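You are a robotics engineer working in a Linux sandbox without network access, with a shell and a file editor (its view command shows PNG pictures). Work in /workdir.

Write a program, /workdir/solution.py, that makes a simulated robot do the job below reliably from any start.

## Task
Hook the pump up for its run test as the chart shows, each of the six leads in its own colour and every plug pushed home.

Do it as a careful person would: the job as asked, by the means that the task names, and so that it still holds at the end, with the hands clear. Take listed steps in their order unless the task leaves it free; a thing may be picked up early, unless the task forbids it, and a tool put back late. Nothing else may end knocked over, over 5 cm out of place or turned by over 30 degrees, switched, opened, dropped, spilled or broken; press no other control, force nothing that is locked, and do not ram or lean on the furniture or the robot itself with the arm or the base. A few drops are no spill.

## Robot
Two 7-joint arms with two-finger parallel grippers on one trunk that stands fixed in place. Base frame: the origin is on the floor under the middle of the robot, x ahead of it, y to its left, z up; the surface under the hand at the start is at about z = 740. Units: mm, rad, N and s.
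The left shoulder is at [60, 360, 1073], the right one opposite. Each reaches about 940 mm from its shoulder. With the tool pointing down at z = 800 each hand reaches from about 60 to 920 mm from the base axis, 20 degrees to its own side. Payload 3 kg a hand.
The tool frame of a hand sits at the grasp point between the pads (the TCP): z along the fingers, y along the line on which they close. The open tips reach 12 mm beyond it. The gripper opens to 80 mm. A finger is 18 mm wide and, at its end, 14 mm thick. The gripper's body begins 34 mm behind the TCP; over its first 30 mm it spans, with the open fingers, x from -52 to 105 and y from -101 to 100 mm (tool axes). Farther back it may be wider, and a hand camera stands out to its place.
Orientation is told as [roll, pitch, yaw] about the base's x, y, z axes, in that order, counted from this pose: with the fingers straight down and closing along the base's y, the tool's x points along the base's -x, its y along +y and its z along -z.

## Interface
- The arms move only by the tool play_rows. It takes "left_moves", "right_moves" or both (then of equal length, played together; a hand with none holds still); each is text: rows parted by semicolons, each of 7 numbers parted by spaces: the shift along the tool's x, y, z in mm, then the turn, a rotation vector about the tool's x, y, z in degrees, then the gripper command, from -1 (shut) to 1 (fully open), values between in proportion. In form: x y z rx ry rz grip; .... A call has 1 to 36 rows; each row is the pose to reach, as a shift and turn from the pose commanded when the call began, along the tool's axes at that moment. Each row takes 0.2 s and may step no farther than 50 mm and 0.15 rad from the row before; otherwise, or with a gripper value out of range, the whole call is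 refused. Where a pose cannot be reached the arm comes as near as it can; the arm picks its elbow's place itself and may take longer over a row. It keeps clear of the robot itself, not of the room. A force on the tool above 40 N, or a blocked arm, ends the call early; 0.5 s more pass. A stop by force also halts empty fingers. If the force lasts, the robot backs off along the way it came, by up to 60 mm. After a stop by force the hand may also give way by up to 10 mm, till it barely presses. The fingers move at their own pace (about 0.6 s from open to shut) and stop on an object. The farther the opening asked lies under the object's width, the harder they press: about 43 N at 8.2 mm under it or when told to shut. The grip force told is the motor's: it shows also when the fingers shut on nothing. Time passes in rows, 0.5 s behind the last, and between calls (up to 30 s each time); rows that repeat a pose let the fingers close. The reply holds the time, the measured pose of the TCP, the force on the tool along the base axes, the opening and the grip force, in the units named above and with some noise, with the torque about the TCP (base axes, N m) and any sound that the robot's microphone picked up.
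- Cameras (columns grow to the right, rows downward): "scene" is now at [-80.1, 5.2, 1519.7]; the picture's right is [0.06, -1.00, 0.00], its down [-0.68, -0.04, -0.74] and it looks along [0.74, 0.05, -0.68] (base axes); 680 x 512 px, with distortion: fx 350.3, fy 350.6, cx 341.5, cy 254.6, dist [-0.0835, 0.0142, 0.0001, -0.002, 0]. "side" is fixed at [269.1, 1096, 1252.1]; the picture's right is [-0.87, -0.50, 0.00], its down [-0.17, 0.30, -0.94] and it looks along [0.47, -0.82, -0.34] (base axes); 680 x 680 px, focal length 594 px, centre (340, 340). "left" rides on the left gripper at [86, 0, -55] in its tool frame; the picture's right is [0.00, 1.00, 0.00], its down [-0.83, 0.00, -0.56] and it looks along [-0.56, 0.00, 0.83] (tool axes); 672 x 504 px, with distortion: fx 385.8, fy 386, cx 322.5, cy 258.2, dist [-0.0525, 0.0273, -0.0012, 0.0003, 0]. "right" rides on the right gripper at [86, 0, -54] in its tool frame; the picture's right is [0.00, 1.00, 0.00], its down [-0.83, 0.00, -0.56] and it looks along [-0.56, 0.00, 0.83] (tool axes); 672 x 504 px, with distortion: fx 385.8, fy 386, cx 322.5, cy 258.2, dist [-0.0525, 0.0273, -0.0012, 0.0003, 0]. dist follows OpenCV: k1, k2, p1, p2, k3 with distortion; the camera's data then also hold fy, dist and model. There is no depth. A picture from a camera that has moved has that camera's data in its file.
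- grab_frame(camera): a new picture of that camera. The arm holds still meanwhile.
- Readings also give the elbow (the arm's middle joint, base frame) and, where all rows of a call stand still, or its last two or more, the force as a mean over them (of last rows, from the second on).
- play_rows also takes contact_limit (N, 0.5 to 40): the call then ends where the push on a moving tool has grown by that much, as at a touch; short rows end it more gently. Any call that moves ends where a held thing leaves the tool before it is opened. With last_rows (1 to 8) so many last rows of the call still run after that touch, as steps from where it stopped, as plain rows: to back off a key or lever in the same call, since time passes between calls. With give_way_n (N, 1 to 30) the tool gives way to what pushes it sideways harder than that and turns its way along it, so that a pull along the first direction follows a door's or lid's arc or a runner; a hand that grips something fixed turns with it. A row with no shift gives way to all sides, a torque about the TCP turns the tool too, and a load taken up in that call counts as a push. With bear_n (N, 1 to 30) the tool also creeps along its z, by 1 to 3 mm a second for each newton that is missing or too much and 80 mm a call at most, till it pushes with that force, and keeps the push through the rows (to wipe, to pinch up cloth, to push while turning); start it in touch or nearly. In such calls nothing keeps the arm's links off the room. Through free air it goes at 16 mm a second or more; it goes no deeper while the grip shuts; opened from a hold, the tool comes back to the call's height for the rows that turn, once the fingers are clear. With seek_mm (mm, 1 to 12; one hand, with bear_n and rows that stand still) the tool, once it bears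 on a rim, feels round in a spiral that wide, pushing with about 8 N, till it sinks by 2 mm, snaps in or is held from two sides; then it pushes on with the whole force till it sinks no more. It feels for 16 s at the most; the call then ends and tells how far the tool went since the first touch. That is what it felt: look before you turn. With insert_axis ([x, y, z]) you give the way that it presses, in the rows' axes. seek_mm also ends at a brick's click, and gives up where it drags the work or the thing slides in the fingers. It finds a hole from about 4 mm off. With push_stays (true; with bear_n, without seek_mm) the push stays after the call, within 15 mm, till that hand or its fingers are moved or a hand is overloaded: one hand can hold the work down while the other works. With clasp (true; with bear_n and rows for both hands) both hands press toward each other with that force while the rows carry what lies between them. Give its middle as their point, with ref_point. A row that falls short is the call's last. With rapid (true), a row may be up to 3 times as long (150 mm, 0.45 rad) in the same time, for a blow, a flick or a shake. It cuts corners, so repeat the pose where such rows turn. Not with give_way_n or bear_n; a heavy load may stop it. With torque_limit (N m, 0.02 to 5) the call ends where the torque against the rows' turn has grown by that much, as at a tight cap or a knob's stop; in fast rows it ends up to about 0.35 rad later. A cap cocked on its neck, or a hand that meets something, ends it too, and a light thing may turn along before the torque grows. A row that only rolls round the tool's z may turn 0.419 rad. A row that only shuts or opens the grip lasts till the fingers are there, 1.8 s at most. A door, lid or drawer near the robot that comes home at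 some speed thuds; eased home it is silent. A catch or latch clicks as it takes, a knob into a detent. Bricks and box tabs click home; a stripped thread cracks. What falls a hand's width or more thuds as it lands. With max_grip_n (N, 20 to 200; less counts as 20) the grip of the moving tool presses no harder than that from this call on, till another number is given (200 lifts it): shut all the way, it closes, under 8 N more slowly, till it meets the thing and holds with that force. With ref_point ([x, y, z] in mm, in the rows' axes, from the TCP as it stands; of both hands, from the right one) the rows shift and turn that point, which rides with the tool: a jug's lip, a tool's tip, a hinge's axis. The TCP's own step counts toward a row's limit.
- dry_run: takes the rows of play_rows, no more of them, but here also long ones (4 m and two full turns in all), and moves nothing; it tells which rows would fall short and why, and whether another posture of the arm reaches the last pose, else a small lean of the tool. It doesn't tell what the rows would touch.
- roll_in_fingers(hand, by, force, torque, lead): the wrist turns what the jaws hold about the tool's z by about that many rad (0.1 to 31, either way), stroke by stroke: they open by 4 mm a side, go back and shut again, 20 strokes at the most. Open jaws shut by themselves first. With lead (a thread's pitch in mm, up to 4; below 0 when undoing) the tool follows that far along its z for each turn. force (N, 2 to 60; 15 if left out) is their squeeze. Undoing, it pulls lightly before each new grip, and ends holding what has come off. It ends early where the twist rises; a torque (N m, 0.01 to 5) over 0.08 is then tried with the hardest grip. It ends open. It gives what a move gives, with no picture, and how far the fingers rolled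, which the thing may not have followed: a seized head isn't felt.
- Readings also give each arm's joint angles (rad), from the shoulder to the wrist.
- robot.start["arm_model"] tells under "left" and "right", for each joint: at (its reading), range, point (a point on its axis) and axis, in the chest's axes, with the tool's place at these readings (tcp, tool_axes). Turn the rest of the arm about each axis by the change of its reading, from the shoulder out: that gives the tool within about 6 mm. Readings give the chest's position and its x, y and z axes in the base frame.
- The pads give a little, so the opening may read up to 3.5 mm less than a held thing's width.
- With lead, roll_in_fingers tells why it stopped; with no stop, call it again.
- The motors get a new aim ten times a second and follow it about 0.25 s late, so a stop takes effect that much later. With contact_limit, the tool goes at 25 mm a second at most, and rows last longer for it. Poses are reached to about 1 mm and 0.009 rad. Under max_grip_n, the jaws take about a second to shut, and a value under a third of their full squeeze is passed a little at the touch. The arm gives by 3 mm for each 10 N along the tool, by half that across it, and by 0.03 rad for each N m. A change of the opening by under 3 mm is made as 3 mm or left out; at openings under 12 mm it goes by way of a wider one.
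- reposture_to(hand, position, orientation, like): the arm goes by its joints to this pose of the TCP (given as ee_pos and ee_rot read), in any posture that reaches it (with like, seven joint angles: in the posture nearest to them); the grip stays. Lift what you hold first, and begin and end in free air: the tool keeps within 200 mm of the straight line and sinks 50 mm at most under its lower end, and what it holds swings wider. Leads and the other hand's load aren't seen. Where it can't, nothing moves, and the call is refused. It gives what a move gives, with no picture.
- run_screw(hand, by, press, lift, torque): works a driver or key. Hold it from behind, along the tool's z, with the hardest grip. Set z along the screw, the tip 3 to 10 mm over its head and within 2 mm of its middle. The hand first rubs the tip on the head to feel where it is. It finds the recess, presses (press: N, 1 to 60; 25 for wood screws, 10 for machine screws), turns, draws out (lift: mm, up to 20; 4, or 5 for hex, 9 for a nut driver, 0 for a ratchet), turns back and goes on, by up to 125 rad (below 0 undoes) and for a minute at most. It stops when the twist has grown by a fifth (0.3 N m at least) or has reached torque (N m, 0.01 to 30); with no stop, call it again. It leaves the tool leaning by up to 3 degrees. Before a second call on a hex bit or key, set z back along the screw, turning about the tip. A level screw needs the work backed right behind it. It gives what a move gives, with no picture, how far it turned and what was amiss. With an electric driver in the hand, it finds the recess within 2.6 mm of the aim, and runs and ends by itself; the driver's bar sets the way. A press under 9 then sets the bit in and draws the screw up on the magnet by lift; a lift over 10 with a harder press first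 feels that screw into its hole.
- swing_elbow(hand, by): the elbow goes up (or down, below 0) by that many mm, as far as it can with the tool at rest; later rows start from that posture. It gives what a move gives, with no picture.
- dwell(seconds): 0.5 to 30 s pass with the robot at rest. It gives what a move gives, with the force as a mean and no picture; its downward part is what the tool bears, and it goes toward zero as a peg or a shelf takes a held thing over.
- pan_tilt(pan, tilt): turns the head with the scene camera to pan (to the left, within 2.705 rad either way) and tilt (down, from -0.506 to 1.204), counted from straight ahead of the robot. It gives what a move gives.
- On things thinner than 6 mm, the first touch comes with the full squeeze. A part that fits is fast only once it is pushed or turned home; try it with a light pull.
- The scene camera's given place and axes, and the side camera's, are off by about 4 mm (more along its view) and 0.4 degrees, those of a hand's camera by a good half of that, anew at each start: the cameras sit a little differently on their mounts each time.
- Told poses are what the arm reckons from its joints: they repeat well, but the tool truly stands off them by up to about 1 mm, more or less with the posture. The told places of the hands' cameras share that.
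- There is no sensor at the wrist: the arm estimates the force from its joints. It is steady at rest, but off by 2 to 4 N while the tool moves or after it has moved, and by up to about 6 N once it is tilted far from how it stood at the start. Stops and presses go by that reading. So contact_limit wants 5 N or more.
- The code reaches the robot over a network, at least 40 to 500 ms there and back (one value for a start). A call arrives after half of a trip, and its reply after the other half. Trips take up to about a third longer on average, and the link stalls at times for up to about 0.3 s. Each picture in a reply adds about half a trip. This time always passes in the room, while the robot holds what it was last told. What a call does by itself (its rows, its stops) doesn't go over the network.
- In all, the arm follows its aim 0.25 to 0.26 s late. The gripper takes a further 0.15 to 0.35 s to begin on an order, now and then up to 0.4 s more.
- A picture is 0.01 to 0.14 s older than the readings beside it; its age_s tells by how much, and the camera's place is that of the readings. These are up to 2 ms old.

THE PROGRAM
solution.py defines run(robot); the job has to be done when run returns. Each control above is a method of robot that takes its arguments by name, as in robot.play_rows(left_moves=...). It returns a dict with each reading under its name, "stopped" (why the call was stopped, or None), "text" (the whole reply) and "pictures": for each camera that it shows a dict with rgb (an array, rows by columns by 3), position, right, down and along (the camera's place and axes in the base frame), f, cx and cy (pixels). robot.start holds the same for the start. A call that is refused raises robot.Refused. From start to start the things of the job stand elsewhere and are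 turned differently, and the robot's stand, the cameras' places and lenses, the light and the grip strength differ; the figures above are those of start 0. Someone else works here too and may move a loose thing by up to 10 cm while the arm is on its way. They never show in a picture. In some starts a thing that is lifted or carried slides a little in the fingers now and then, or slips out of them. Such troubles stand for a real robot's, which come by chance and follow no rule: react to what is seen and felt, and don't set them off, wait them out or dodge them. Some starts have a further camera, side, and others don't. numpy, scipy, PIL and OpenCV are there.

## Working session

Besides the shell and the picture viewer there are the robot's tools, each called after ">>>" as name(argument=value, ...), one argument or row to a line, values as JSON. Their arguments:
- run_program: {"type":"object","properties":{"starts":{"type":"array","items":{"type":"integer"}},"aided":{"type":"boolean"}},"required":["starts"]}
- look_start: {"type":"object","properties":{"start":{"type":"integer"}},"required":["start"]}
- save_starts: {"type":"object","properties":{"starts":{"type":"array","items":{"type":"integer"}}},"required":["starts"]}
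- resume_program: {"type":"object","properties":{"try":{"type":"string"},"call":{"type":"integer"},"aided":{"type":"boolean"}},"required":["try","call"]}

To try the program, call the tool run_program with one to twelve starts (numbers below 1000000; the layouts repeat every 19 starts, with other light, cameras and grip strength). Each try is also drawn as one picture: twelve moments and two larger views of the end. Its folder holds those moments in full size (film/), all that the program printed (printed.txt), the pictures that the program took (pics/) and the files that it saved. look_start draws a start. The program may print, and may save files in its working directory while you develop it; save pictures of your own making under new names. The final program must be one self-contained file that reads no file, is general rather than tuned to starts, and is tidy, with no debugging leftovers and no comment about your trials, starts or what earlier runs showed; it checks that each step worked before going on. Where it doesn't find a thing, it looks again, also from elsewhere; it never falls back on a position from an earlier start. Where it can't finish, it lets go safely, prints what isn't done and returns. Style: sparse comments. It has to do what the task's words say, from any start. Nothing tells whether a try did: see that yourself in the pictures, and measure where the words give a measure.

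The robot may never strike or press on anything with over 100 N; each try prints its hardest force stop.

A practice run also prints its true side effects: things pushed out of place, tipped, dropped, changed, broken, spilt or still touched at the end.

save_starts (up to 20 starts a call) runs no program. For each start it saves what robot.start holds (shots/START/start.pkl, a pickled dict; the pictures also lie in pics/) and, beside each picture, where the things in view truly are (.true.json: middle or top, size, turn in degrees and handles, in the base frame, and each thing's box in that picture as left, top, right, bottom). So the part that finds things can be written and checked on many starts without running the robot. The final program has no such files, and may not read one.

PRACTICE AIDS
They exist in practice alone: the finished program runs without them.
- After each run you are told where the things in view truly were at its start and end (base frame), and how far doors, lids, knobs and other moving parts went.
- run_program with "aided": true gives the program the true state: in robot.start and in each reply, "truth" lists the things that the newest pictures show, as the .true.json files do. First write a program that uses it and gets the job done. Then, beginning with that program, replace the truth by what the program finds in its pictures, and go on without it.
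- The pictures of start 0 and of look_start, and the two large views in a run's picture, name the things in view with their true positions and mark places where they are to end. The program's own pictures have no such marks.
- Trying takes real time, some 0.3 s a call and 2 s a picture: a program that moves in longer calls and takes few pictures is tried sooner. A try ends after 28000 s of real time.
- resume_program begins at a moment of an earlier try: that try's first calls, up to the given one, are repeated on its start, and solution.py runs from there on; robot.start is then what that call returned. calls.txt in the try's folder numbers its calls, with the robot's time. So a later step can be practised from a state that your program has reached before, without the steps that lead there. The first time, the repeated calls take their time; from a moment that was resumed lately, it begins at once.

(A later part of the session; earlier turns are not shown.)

```bash
cd /workdir; ls; wc -l src/*.py; cat build.sh
```

```text
__pycache__
build.sh
chk.py
dev.py
dv.py
e1.py
e2.py
e3.py
e4.py
e5.py
lib0.py
mont.py
pics
runs
shots
solution.py
src
src_v1
start0
t2.py
t_ik.py
t_ik2.py
t_look.py
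t_pad.py
t_sv.py
v
x1.py
x2.py
x3.py
  107 src/a_base.py
  277 src/b_fit.py
  168 src/c_arm.py
  185 src/d_bench.py
  118 src/e_grips.py
  177 src/f_hands.py
  458 src/g_job.py
   45 src/z_dev.py
 1535 total
#!/bin/sh
# build.sh dev [extra.py] | final
cd /workdir
if [ "$1" = final ]; then
  cat src/[a-y]_*.py | grep -v '#dev$' > solution.py
else
  cat src/[a-y]_*.py src/z_dev.py $2 > solution.py
fi
python3 -m py_compile solution.py
```

```bash
cd /workdir; cat src/a_base.py src/c_arm.py
```

```text
"""Hook the pump up for its run test: six leads, twelve plugs, as the chart shows."""
from collections import Counter, namedtuple
from itertools import islice

import cv2
import numpy as np
from scipy import ndimage, sparse
from scipy.sparse.csgraph import dijkstra
from scipy.spatial import KDTree
from scipy.spatial.transform import Rotation

CHART = {
    "red": ("tester L", "pump U1"),
    "blue": ("tester N", "pump U2"),
    "green": ("tester PE", "pump PE"),
    "yellow": ("tester AUX", "capacitor C1"),
    "white": ("capacitor C2", "pump Z1"),
    "black": ("tester COM", "pump Z2"),
}
COLOURS = list(CHART)
BENCH_Z = 740.0
HANDS = {"left": 1, "right": -1}

# The rig's frame: on the bench under the middle of the socket row, x into the boxes, y to the left.
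SOCKETS = {
    "tester AUX": 266, "tester COM": 228, "tester L": 190, "tester N": 152, "tester PE": 114,
    "capacitor C1": 19, "capacitor C2": -19,
    "pump U1": -114, "pump U2": -152, "pump Z1": -190, "pump Z2": -228, "pump PE": -266,
}
SOCKET_Z, SOCKET_RADIUS = 42.0, 9.0
BOXES, BOX_DEPTH = ((87, 293, 142), (-51, 51, 107), (-293, -87, 107)), 130  # y from, y to, height

# A plug's frame: in the middle of its hexagonal body, x toward the pin.
BODY_HALF, BODY_RADIUS, BODY_FLAT, CHAMFER = 14.0, 6.9, 6.0, 1.0
PIN_TIP, PIN_RADIUS = 30.0, 2.0
BOOT_END, BOOT_RADIUS = -22.0, 3.5
CORD_RADIUS, CORD_LENGTH = 2.0, 510.0

# The hand, in tool axes.
PAD_HALF, PAD_TIP, PAD_TOP, PAD_THICK, PAD_STEP, FINGER_THICK = 8.8, 12.0, -6.0, 9.3, 0.9, 14.0
CAMERA_AT = (85.5, 0.0, -54.5)
TOOL_DOWN = np.diag([-1.0, 1.0, -1.0])
UP = np.array([0.0, 0.0, 1.0])


def vec(*values):
    return np.array(values, float)


def unit(v):
    return v / (np.linalg.norm(v, axis=-1, keepdims=True) + 1e-9)


def heading(direction):
    return np.degrees(np.arctan2(direction[1], direction[0]))


def toward(degrees):
    angle = np.radians(degrees)
    return np.stack([np.cos(angle), np.sin(angle), 0 * angle], -1)


def wrap(degrees):
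    return (degrees + 180) % 360 - 180


def turned(yaw=0.0, pitch=0.0, roll=0.0):
    """Axes whose x has this heading and rises by pitch (degrees)."""
    return Rotation.from_euler("xyz", [roll, -pitch, yaw], degrees=True).as_matrix()


def tool_axes(yaw, pitch):
    """The hand with its camera behind and its fingers slanting ahead by pitch."""
    return turned(yaw, pitch) @ TOOL_DOWN


class Pose(namedtuple("Pose", "p R")):
    def at(self, local):
        return np.asarray(local, float) @ self.R.T + self.p

    def local(self, points):
        return (np.asarray(points, float) - self.p) @ self.R

    def then(self, other):
        return Pose(self.at(other.p), self.R @ other.R)

    def inverse(self):
        return Pose(-self.p @ self.R, self.R.T)

    def moved(self, shift):
        return Pose(self.p + shift, self.R)

    def nudged(self, step):
        """Shifted by step[:3] and turned by step[3:], along its own axes."""
        return Pose(self.at(step[:3]), self.R @ Rotation.from_rotvec(step[3:]).as_matrix())

    def change_to(self, other):
        return np.append(self.local(other.p), Rotation.from_matrix(self.R.T @ other.R).as_rotvec())

    def swung(self, centre, rotvec):
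        R = Rotation.from_rotvec(rotvec).as_matrix()
        return Pose(centre + R @ (self.p - centre), R @ self.R)


ORIGIN = Pose(np.zeros(3), np.eye(3))


# ---------------------------------------------------------------- moving the arms

DEAD_HEADING = 137  # outward, degrees: a wrist can't turn through it


class Setback(Exception):
    """A step did not work; the job goes on with a fresh look."""


def padded(way, length):
    return list(way) + [way[-1]] * (length - len(way))


class Arm:
    def __init__(self, arms, name):
        self.arms, self.name, self.side = arms, name, HANDS[name]
        self.aim, self.opening = self.pose, self.gap
        self.easy_joints = self.reading("joint angles")
        self.mount_error = np.zeros(3)

    def reading(self, key):
        return self.arms.readings[f"{self.name}_{key}"]

    @property
    def pose(self):
        R = Rotation.from_euler("xyz", self.reading("ee_rot")).as_matrix() @ TOOL_DOWN
        return self.arms.frame.inverse().then(Pose(vec(*self.reading("ee_pos")), R))

    @property
    def gap(self):
        return self.reading("finger_gap")

    @property
    def force(self):
        return vec(*self.reading("force")) @ self.arms.frame.R

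    def look(self, reply=None):
        reply = reply or self.arms.robot.grab_frame(camera=self.name)
        return View(reply["pictures"][self.name], self.arms.frame, self.pose, self.gap, self.mount_error)

    def calibrate(self, reply=None):
        """Finds how far the camera sits off its given place, from where it sees the pads."""
        view = self.look(reply)
        seen, share = align([view], pad_outline, self.pose, vec(3, 3, 3, 0.01, 0.01, 0.01), (24, 12, 5, 2))
        if share > 0.8:
            self.mount_error = self.mount_error - self.pose.local(seen.p)
        return share > 0.8

    def angles(self, pose):
        """Roll, pitch and yaw, the yaw counted the way round that the wrist goes."""
        roll, pitch, yaw = Rotation.from_matrix(pose.R @ TOOL_DOWN).as_euler("xyz", degrees=True)
        return vec(roll, pitch, self.side * (DEAD_HEADING - (DEAD_HEADING - self.side * yaw) % 360))

    def rows_along(self, way, step, turn=8):
        rows, last = [], self.aim
        for pose in way:
            shift, swing = pose.p - last.p, self.angles(pose) - self.angles(last)
            swing = wrap(swing) if abs(wrap(swing[2])) < 20 else swing
            count = int(np.ceil(max(np.linalg.norm(shift) / step, np.linalg.norm(swing) / turn, 1)))
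            for share in np.arange(1, count + 1) / count:
                R = Rotation.from_euler("xyz", self.angles(last) + share * swing, degrees=True).as_matrix()
                rows.append(Pose(last.p + share * shift, R @ TOOL_DOWN))
            last = pose
        return rows

    def text(self, rows):
        changes = [self.aim.change_to(row) for row in rows]
        for before, change in zip(changes, changes[1:]):
            if np.linalg.norm(change[3:] - before[3:]) > np.pi:
                change[3:] -= 2 * np.pi * unit(change[3:])
        grip = min(self.opening / 40 - 1, 1)
        return "; ".join(" ".join(f"{v:.3f}" for v in (*c[:3], *np.degrees(c[3:]), grip)) for c in changes)

    def can_go(self, way):
        if any(abs(wrap(self.side * self.angles(pose)[2] - DEAD_HEADING)) < 9 for pose in way):
            return False
        reply = self.arms.robot.dry_run(**{f"{self.name}_moves": self.text(self.rows_along(way, 400, 50))})
        return f"{self.name} hand would fall short" not in reply

    def untwist(self, pose):
        """Goes by its joints to this pose, in an easy posture."""
        pose = self.arms.frame.then(pose)
        self.arms.call("reposture_to", hand=self.name, position=pose.p.tolist(), like=self.easy_joints,
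                       orientation=Rotation.from_matrix(pose.R @ TOOL_DOWN).as_euler("xyz").tolist())
        self.aim = self.pose

    def is_at(self, pose):
        miss = pose.change_to(self.pose)
        return np.linalg.norm(miss[:3]) < 4 and np.linalg.norm(miss[3:]) < 0.05

    def move(self, *way, opening=None, step=45, **options):
        """Goes through these poses; returns why it stopped short of the last, or None."""
        self.opening = self.opening if opening is None else opening
        return self.arms.move({self: way or [self.aim]}, step, **options)

    def go(self, *way, **options):
        stopped = self.move(*way, **options)
        if stopped:
            raise Setback(stopped)

    def set_fingers(self, opening, **options):
        self.opening = opening
        self.arms.play({self: [self.aim]}, 45, **options)

    def touch_down(self, pose, beyond):
        """Sinks to this pose and feels a little beyond it; returns how far above it the hand came to rest."""
        self.go(pose.moved((0, 0, 17)), pose.moved((0, 0, 8)), step=13)
        for limit in (5, 8):
            self.move(pose.moved((0, 0, -beyond)), step=1.3, contact_limit=limit)
            if self.pose.p[2] < pose.p[2] + 2.5:
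                break
        return self.pose.p[2] - pose.p[2]


class Arms:
    def __init__(self, robot):
        self.robot, self.readings = robot, robot.start
        self.frame = ORIGIN
        self.snapped = False
        self.both = [Arm(self, name) for name in HANDS]

    def __iter__(self):
        return iter(self.both)

    def work_in(self, frame):
        """From now on poses and pictures are told in this frame."""
        self.frame = self.frame.then(frame)
        for arm in self:
            arm.aim = frame.inverse().then(arm.aim)

    def other(self, arm):
        return self.both[arm is self.both[0]]

    def call(self, tool, **arguments):
        self.readings = getattr(self.robot, tool)(**arguments)
        self.snapped |= "snap" in self.readings["text"]
        return self.readings["stopped"]

    def play(self, ways, step, **options):
        rows = {arm: arm.rows_along(way, step) for arm, way in ways.items()}
        length = max(map(len, rows.values()))
        for first in range(0, length, 36):
            batch = {arm: padded(way, length)[first:first + 36] for arm, way in rows.items()}
            stopped = self.call("play_rows", **{f"{a.name}_moves": a.text(r) for a, r in batch.items()}, **options)
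            for arm, played in batch.items():
                arm.aim = arm.pose if stopped or "bear_n" in options else played[-1]
            if stopped:
                return stopped
        return None

    def move(self, ways, step=45, **options):
        """Moves the hands through free air, or until they touch; returns why they stopped short, or None."""
        for _ in range(2):
            stopped = self.play(ways, step, **options)
            if stopped or "contact_limit" in options or "bear_n" in options:
                return stopped
            late = {}
            for arm, way in ways.items():
                if arm.is_at(arm.aim):
                    arm.aim = arm.aim.nudged(0.25 * arm.aim.change_to(arm.pose))
                else:
                    arm.aim, late[arm] = arm.pose, way[-1:]
            if not late:
                return None
            ways = late
        return "a hand fell short of its aim"
```

```bash
cd /workdir; cat src/e_grips.py src/f_hands.py
```

```text
# ---------------------------------------------------------------- where a hand has room

SIDE_OPENING, END_OPENING, CORD_OPENING = 20.0, 37.0, 22.0
END_REACH = PAD_TIP + BOOT_RADIUS - 0.2
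CLEAR, ON_A_CORD = 1.5, 4.6  # how deep a hand may reach into the map of heights


def grid(x, y, z):
    return cuboid(np.atleast_1d(x), np.atleast_1d(y), np.atleast_1d(z))


def fingertip_points(opening, closed):
    """The fingertips' lower surface, swept from open to closed, in tool axes."""
    across = np.arange(closed / 2 + 2, opening / 2 + FINGER_THICK + 0.1, 2)
    across = np.append(across, -across)
    return np.vstack([grid((9, 7, 4, 0, -4, -9), across, PAD_TIP), grid((9, -9), across, (8, 3, -4))])


def hand_points(opening):
    """The rest of the hand's lower surface: finger roots, body, rear block, camera and wrist."""
    roots = [grid((-11, 11), side * (opening / 2 + out), z) for side in (1, -1) for out, z in ((20, -14), (27, -25))]
    body = grid((-19, 19), np.linspace(-101, 101, 30), (-37, -65))
    block = [grid(x, (-16, 0, 16), z) for x, z in ((-30, -45.5), (-38, -45.5), (-46, -45.5), (-53, -45.5), (-53, -84))]
    camera = [grid(x, np.linspace(-15, 15, 5), z) for x, z in ((74, -62), (83, -56), (92.5, -50), (99, -58), (110, -72))]
    wrist = [ring(z, radius, 24)[:, ::-1] for z, radius in ((-115, 84), (-150, 84), (-200, 60), (-260, 60))]
    return np.vstack([*roots, body, *block, *camera, *wrist])


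def tip_height(pitch):
    """How high the TCP is when the fingertips stand on the bench."""
    return PAD_HALF * np.sin(np.radians(pitch)) + PAD_TIP * np.cos(np.radians(pitch))


class SideGrip(namedtuple("SideGrip", "pitch back")):
    """From behind the plug, on the sides of its body, back mm behind its middle: ready to plug in."""
    opening, closed = SIDE_OPENING, 2 * BODY_RADIUS + 2

    def on(self, plug):
        yaw = heading(plug.R[:, 0])
        return Pose(vec(*(plug.p - self.back * toward(yaw))[:2], tip_height(self.pitch)), tool_axes(yaw, self.pitch))


class EndGrip(namedtuple("EndGrip", "turn pitch offset")):
    """Across the plug, on the ends of its body above pin and boot: needs little room, but only carries."""
    opening, closed = END_OPENING, 2 * BODY_HALF

    def on(self, plug):
        R = tool_axes(heading(plug.R[:, 0]) + self.turn, self.pitch)
        return Pose(plug.p - R @ vec(self.offset, 0, END_REACH), R)


# The tester is tall enough to meet the hand's rear block, unless the hand leans back further.
TESTER_GRIPS = [SideGrip(33, 11), SideGrip(30, 8), SideGrip(27, 10)]
SIDE_GRIPS = [SideGrip(29, 8), SideGrip(26, 8)]
END_GRIPS = [EndGrip(side * 90 + skew, pitch, offset) for skew in (0, -6, 6, -12, 12)
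             for pitch, offset in ((30, 4), (31, 0), (34, -3), (35.3, -5)) for side in (1, -1)]


def footprint(pose, margin=0.0):
    return pose.at(grid((BOOT_END - margin, PIN_TIP + margin), (-BODY_RADIUS - margin, BODY_RADIUS + margin), 0))


class Room:
    """The heights of what stands and lies on the bench."""

    def __init__(self, survey, plugs, plugged, fixtures):
        self.survey, self.plugs = survey, plugs
        tall = np.where(fixtures, 300, 0).astype(np.float32)
        for part in RIG_PARTS[::-1]:
            paint(tall, part, part[:, 2].max())
        for socket in plugged:
            paint(tall, mouth_of(socket) + grid((-48, -1), (-8, 8), 0), SOCKET_Z + 7)
        self.tall = np.where(grown(tall, 1) > 0, grown(tall, 1) + 3, 0)
        self.cords = {colour: score > 0.5 for colour, score in survey.scores.items()}
        beside_others = grown(np.any([self.cords[c] for c in COLOURS if c != "black"], 0).astype(np.uint8), 2)
        self.cords["black"] &= (beside_others == 0) & (grown(self.tall, 7) < 100)

    def heights(self, without_plug=None, without_cord=None):
        low = np.any([cells for colour, cells in self.cords.items() if colour != without_cord], 0)
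        low = low.astype(np.float32) * 2 * CORD_RADIUS
        if without_plug:
            own = np.zeros(MAP_SHAPE, np.uint8)
            paint(own, footprint(without_plug.pose, 4), 1)
            low[(own > 0) & (self.cords[without_plug.colour] | self.cords["black"])] = 0
            paint(low, without_plug.pose.at(grid((10, PIN_TIP + 3), (-4, 4), 0)), 0)
        for plug in self.plugs:
            if plug is not without_plug:
                paint(low, plug.pose.at(grid((BOOT_END, PIN_TIP), (-2, 2), 0)), 9)
                paint(low, plug.pose.at(grid((-BODY_HALF, BODY_HALF), (-6, 6), 0)), 2 * BODY_FLAT)
        return np.maximum(low, self.tall)

    @staticmethod
    def intrusion(heights, tool, opening, closed):
        """How deep (mm) the hand in this pose reaches into things."""
        points = tool.at(np.vstack([fingertip_points(opening, closed), hand_points(opening)]))
        under = heights[cell_of(points)]
        depth = np.sort(np.where(under > 0, under - points[:, 2], 0))
        return max(depth[-2], depth[-1] - 4, 0)

    def passable(self, rows):
        return all(self.intrusion(self.tall, row, END_OPENING, 0) == 0 for row in rows)

    def grips_for(self, pose, grips, heights, allowed=CLEAR):
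        return [g for g in grips if self.intrusion(heights, g.on(pose), g.opening, g.closed) < allowed]

    def covered(self, plug):
        """Whether another lead's cord lies across the plug's body."""
        cells = cell_of(plug.pose.at(grid(np.arange(-15, 16), (-2, 0, 2), 0)))
        return sum(np.sum(score[cells] > 0.5) for c, score in self.survey.scores.items() if c != plug.colour) > 8

    def crowding(self, heights, places, ahead):
        """A cost for each of these places and directions, by how near other things would be to a plug there."""
        to_cord, to_plug = (ndimage.distance_transform_edt(heights < level) for level in (1, 8))
        along = places[:, None] + np.arange(-24, 31, 6)[:, None] * ahead[:, None]
        return (0.16 * np.maximum(30 - to_cord[cell_of(along[:, :7])].min(1), 0)
                + 0.4 * np.maximum(30 - to_plug[cell_of(along)].min(1), 0) + 9 * ~self.survey.seen[cell_of(places)])


# ---------------------------------------------------------------- handling a plug

CARRY_X, CARRY_Z, CARRY_STEP = -118.0, 92.0, 18
HOME_DEPTH = PIN_TIP - BODY_HALF - 0.5
ARM_STIFFNESS, ARM_STIFFNESS_ACROSS = 3.2, 6.0  # N/mm


def hover_over(tool):
    return [tool.moved((-15, 0, 165)), tool.moved((-12, 0, 50))]


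def look_closely(arm, plug):
    """The plug's pose from the hand that hovers over it."""
    view = arm.look()
    offsets = (0, 0, 0, 0), (4, 0, 0, 0), (-4, 0, 0, 0), (0, 0, 3, 0), (0, 0, 2, np.radians(30))
    guesses = [plug.pose.nudged(vec(*offset, 0, 0)) for offset in offsets]
    pose, share = best_fit(view, plug.colour, guesses, vec(2, 2, 1.3, 6, 3, 3), (12, 6, 3, 2))
    note("close", keep("close", view=view, pose=pose, colour=plug.colour), pose, share, plug.pose.local(pose.p))  #dev
    if share < (0.4 if plug.colour == "black" else 0.45):
        raise Setback("the plug isn't where it was seen")
    return pose


def take(arm, plug, grip, above_cords=False):
    """Grips the plug that the hand hovers over; returns its pose in the hand."""
    pose = look_closely(arm, plug)
    if isinstance(grip, SideGrip):
        rest = arm.touch_down(grip.on(pose), 4)
        if above_cords and rest < 2.2:
            arm.go(arm.pose.moved((0, 0, 3)))
        arm.set_fingers(0, max_grip_n=200)
        good = 9.5 < arm.gap < 14
    else:
        rest = arm.touch_down(grip.on(pose), 3)
        arm.set_fingers(0, max_grip_n=25)
        good = 24 < arm.gap < 31
    note("took", grip, "rest", rest, "z", arm.pose.p[2] - grip.on(pose).p[2], "gap", arm.gap, "above" * above_cords)  #dev
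    if not good:
        raise Setback("the fingers didn't close on the plug")
    return arm.pose.inverse().then(pose)


def take_cord(arm, colour, tool):
    """Pinches the cord that the hand hovers over, near this pose."""
    view = arm.look()
    shifts = np.arange(-16, 17)[:, None] * tool.R[:, 1]
    strip = vec(*tool.p[:2], CORD_RADIUS + 1) + np.arange(-4, 5)[:, None] * np.cross(tool.R[:, 1], UP)
    profile = sample(view.feature(colour), view.project(shifts[:, None] + strip)).mean(1)
    ridge = ndimage.uniform_filter1d(profile - np.median(profile), 3) * (1 - np.linalg.norm(shifts, axis=1) / 30)
    note("cord", keep("cord", view=view, tool=tool, colour=colour), ridge.max(), ridge.argmax() - 16)  #dev
    if ridge.max() < 0.08:
        raise Setback("the cord isn't where it was seen")
    rest = arm.touch_down(tool.moved(shifts[ridge.argmax()]), 4)
    arm.set_fingers(0, max_grip_n=25)
    note("pinched", rest, arm.gap)  #dev
    if not 0.8 < arm.gap < 5:
        raise Setback("the fingers didn't close on the cord")


def put_down(arm, pose, opening):
    arm.go(pose.moved((0, 0, 35)), step=CARRY_STEP)
    arm.touch_down(pose, 1)
    arm.set_fingers(opening)
    arm.go(arm.aim.moved((0, 0, 25)), arm.aim.moved((-12, 0, 90)))


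def see_in_hand(arm, view, colour, held, anew):
    """The pose of the gripped plug in the hand, and how well the picture bears it out."""
    if not 9.5 < arm.gap < 14.5:
        raise Setback("the plug slipped out")
    pose = view.tool.then(held)
    guesses = [pose]
    if anew:
        across = view.tool.R[:, 1]
        level = turned(heading(across) - 90, np.degrees(np.arcsin(pose.R[2, 0])), 30 if arm.gap < 11.4 else 0)
        pose = Pose(pose.p - across * view.tool.local(pose.p)[1], level)
        pivot = pose.at((-8, 0, 0))
        guesses = [pose.swung(pivot, -np.radians(tilt) * across).moved((0, 0, drop))
                   for drop in (0, -2.5) for tilt in (0, 7, -7, 14)]
    pose, share = best_fit(view, colour, guesses, vec(1, 0.5, 1.2, 4, 4, 1.2), (7, 4, 2, 2))
    note("held", keep("held", view=view, pose=pose, colour=colour), pose, share, "gap", arm.gap, truth_near(arm.arms, colour, pose.p))  #dev
    return view.tool.inverse().then(pose), share


def lined_up(held, mouth, depth):
    """The tool pose that has the held plug's pin on the socket's axis, this deep."""
    R = tool_axes(0, 30)
    axis = R @ held.R[:, 0]
    R = turned(0, -np.degrees(np.arcsin(axis[2]))) @ turned(-heading(axis)) @ R
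    return Pose(mouth + (depth, 0, 0) - R @ held.at((PIN_TIP, 0, 0)), R)


def pitch_of(tool):
    return np.degrees(np.arcsin(np.clip(tool.R[0, 2], -1, 1)))


def depth_allowed(held, socket):
    """How deep the pin can go before the hand itself would meet the box."""
    points = lined_up(held, mouth_of(socket), 0).at(np.vstack([hand_points(14), fingertip_points(14, 10)]))
    return -points[points[:, 2] < box_of(socket)[2] + 2, 0].max() - 1.5


class Push:
    """Pushing a held plug into its socket."""

    def __init__(self, arm, held, mouth):
        self.arm, self.held, self.mouth = arm, held, mouth
        self.free_force = arm.force[0]
        arm.arms.snapped = False

    @property
    def depth(self):
        return self.arm.pose.then(self.held).at((PIN_TIP, 0, 0))[0] - self.mouth[0]

    @property
    def force(self):
        return self.free_force - self.arm.force[0]

    def to(self, depth, limit):
        self.arm.move(self.arm.aim.moved((depth - self.depth - max(self.force, 0) / ARM_STIFFNESS, 0, 0)),
                      step=1.6, contact_limit=limit)
        note("push", depth, limit, "->", self.depth, "F", self.force, "snap", self.arm.arms.snapped)  #dev

    def wiggle(self, force):
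        """Bears on the plug and rocks it about the socket's mouth, which frees a pin that binds."""
        start = self.arm.aim
        turns = np.radians([(0, 2, 0), (0, 3.5, 0), (0, 0, 0), (0, -3.5, 0), (0, 0, 0), (0, 0, 2), (0, 0, -2), (0, 0, 0)])
        self.arm.move(*(start.swung(self.mouth, turn) for turn in turns), start,
                      bear_n=force, insert_axis=start.R[0].tolist())
        note("wiggle", force, "->", self.depth, "F", self.force, "snap", self.arm.arms.snapped)  #dev

    def start(self, depth):
        """Gets the pin into the hole; tells whether it is in."""
        self.to(depth, 9)
        if 1 < self.depth < depth - 4:
            self.wiggle(9)
        return self.depth > 4.5

    def finish(self):
        """Pushes the plug home; tells whether it snapped in."""
        self.to(HOME_DEPTH + 5, 30)
        if not self.arm.arms.snapped:
            self.wiggle(22)
        if not self.arm.arms.snapped:
            self.to(HOME_DEPTH + 8, 34)
        return self.arm.arms.snapped

    def let_go(self):
        ease = max(self.force - 5, 0) / ARM_STIFFNESS
        if ease:
            self.arm.arms.play({self.arm: [self.arm.aim.moved((-ease, 0, 0))]}, 45)
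        self.arm.set_fingers(SIDE_OPENING)
        self.arm.aim = self.arm.pose


def press_home(arm, mouth, depth):
    """Takes a new, deeper grip on a plug that is partly in its socket and pushes it home."""
    plug = Pose(mouth + (depth - PIN_TIP, 0, 0), np.eye(3))
    tool = Pose(plug.p + (-5.5, 0, 3), tool_axes(0, 38))
    arm.go(tool.moved((-3, 0, 7)), tool, opening=SIDE_OPENING, step=15)
    push = Push(arm, arm.pose.inverse().then(plug), mouth)
    free = arm.force
    arm.set_fingers(0, max_grip_n=200)
    if not 9.5 < arm.gap < 14.5:
        raise Setback("the plug is gone from its socket")
    note("regrip", depth, arm.gap, arm.force - free)  #dev
    arm.go(arm.aim.moved(np.clip((arm.force - free) * (0, 1, 1) / ARM_STIFFNESS_ACROSS, -3, 3)))
    snapped = push.finish()
    firm = push.force > 20 and push.depth > HOME_DEPTH - 2
    push.let_go()
    return snapped or firm


def back_away(arm):
    arm.go(arm.aim.moved((-8, 0, 14)), arm.aim.moved((-35, 0, 70)), step=25)
```

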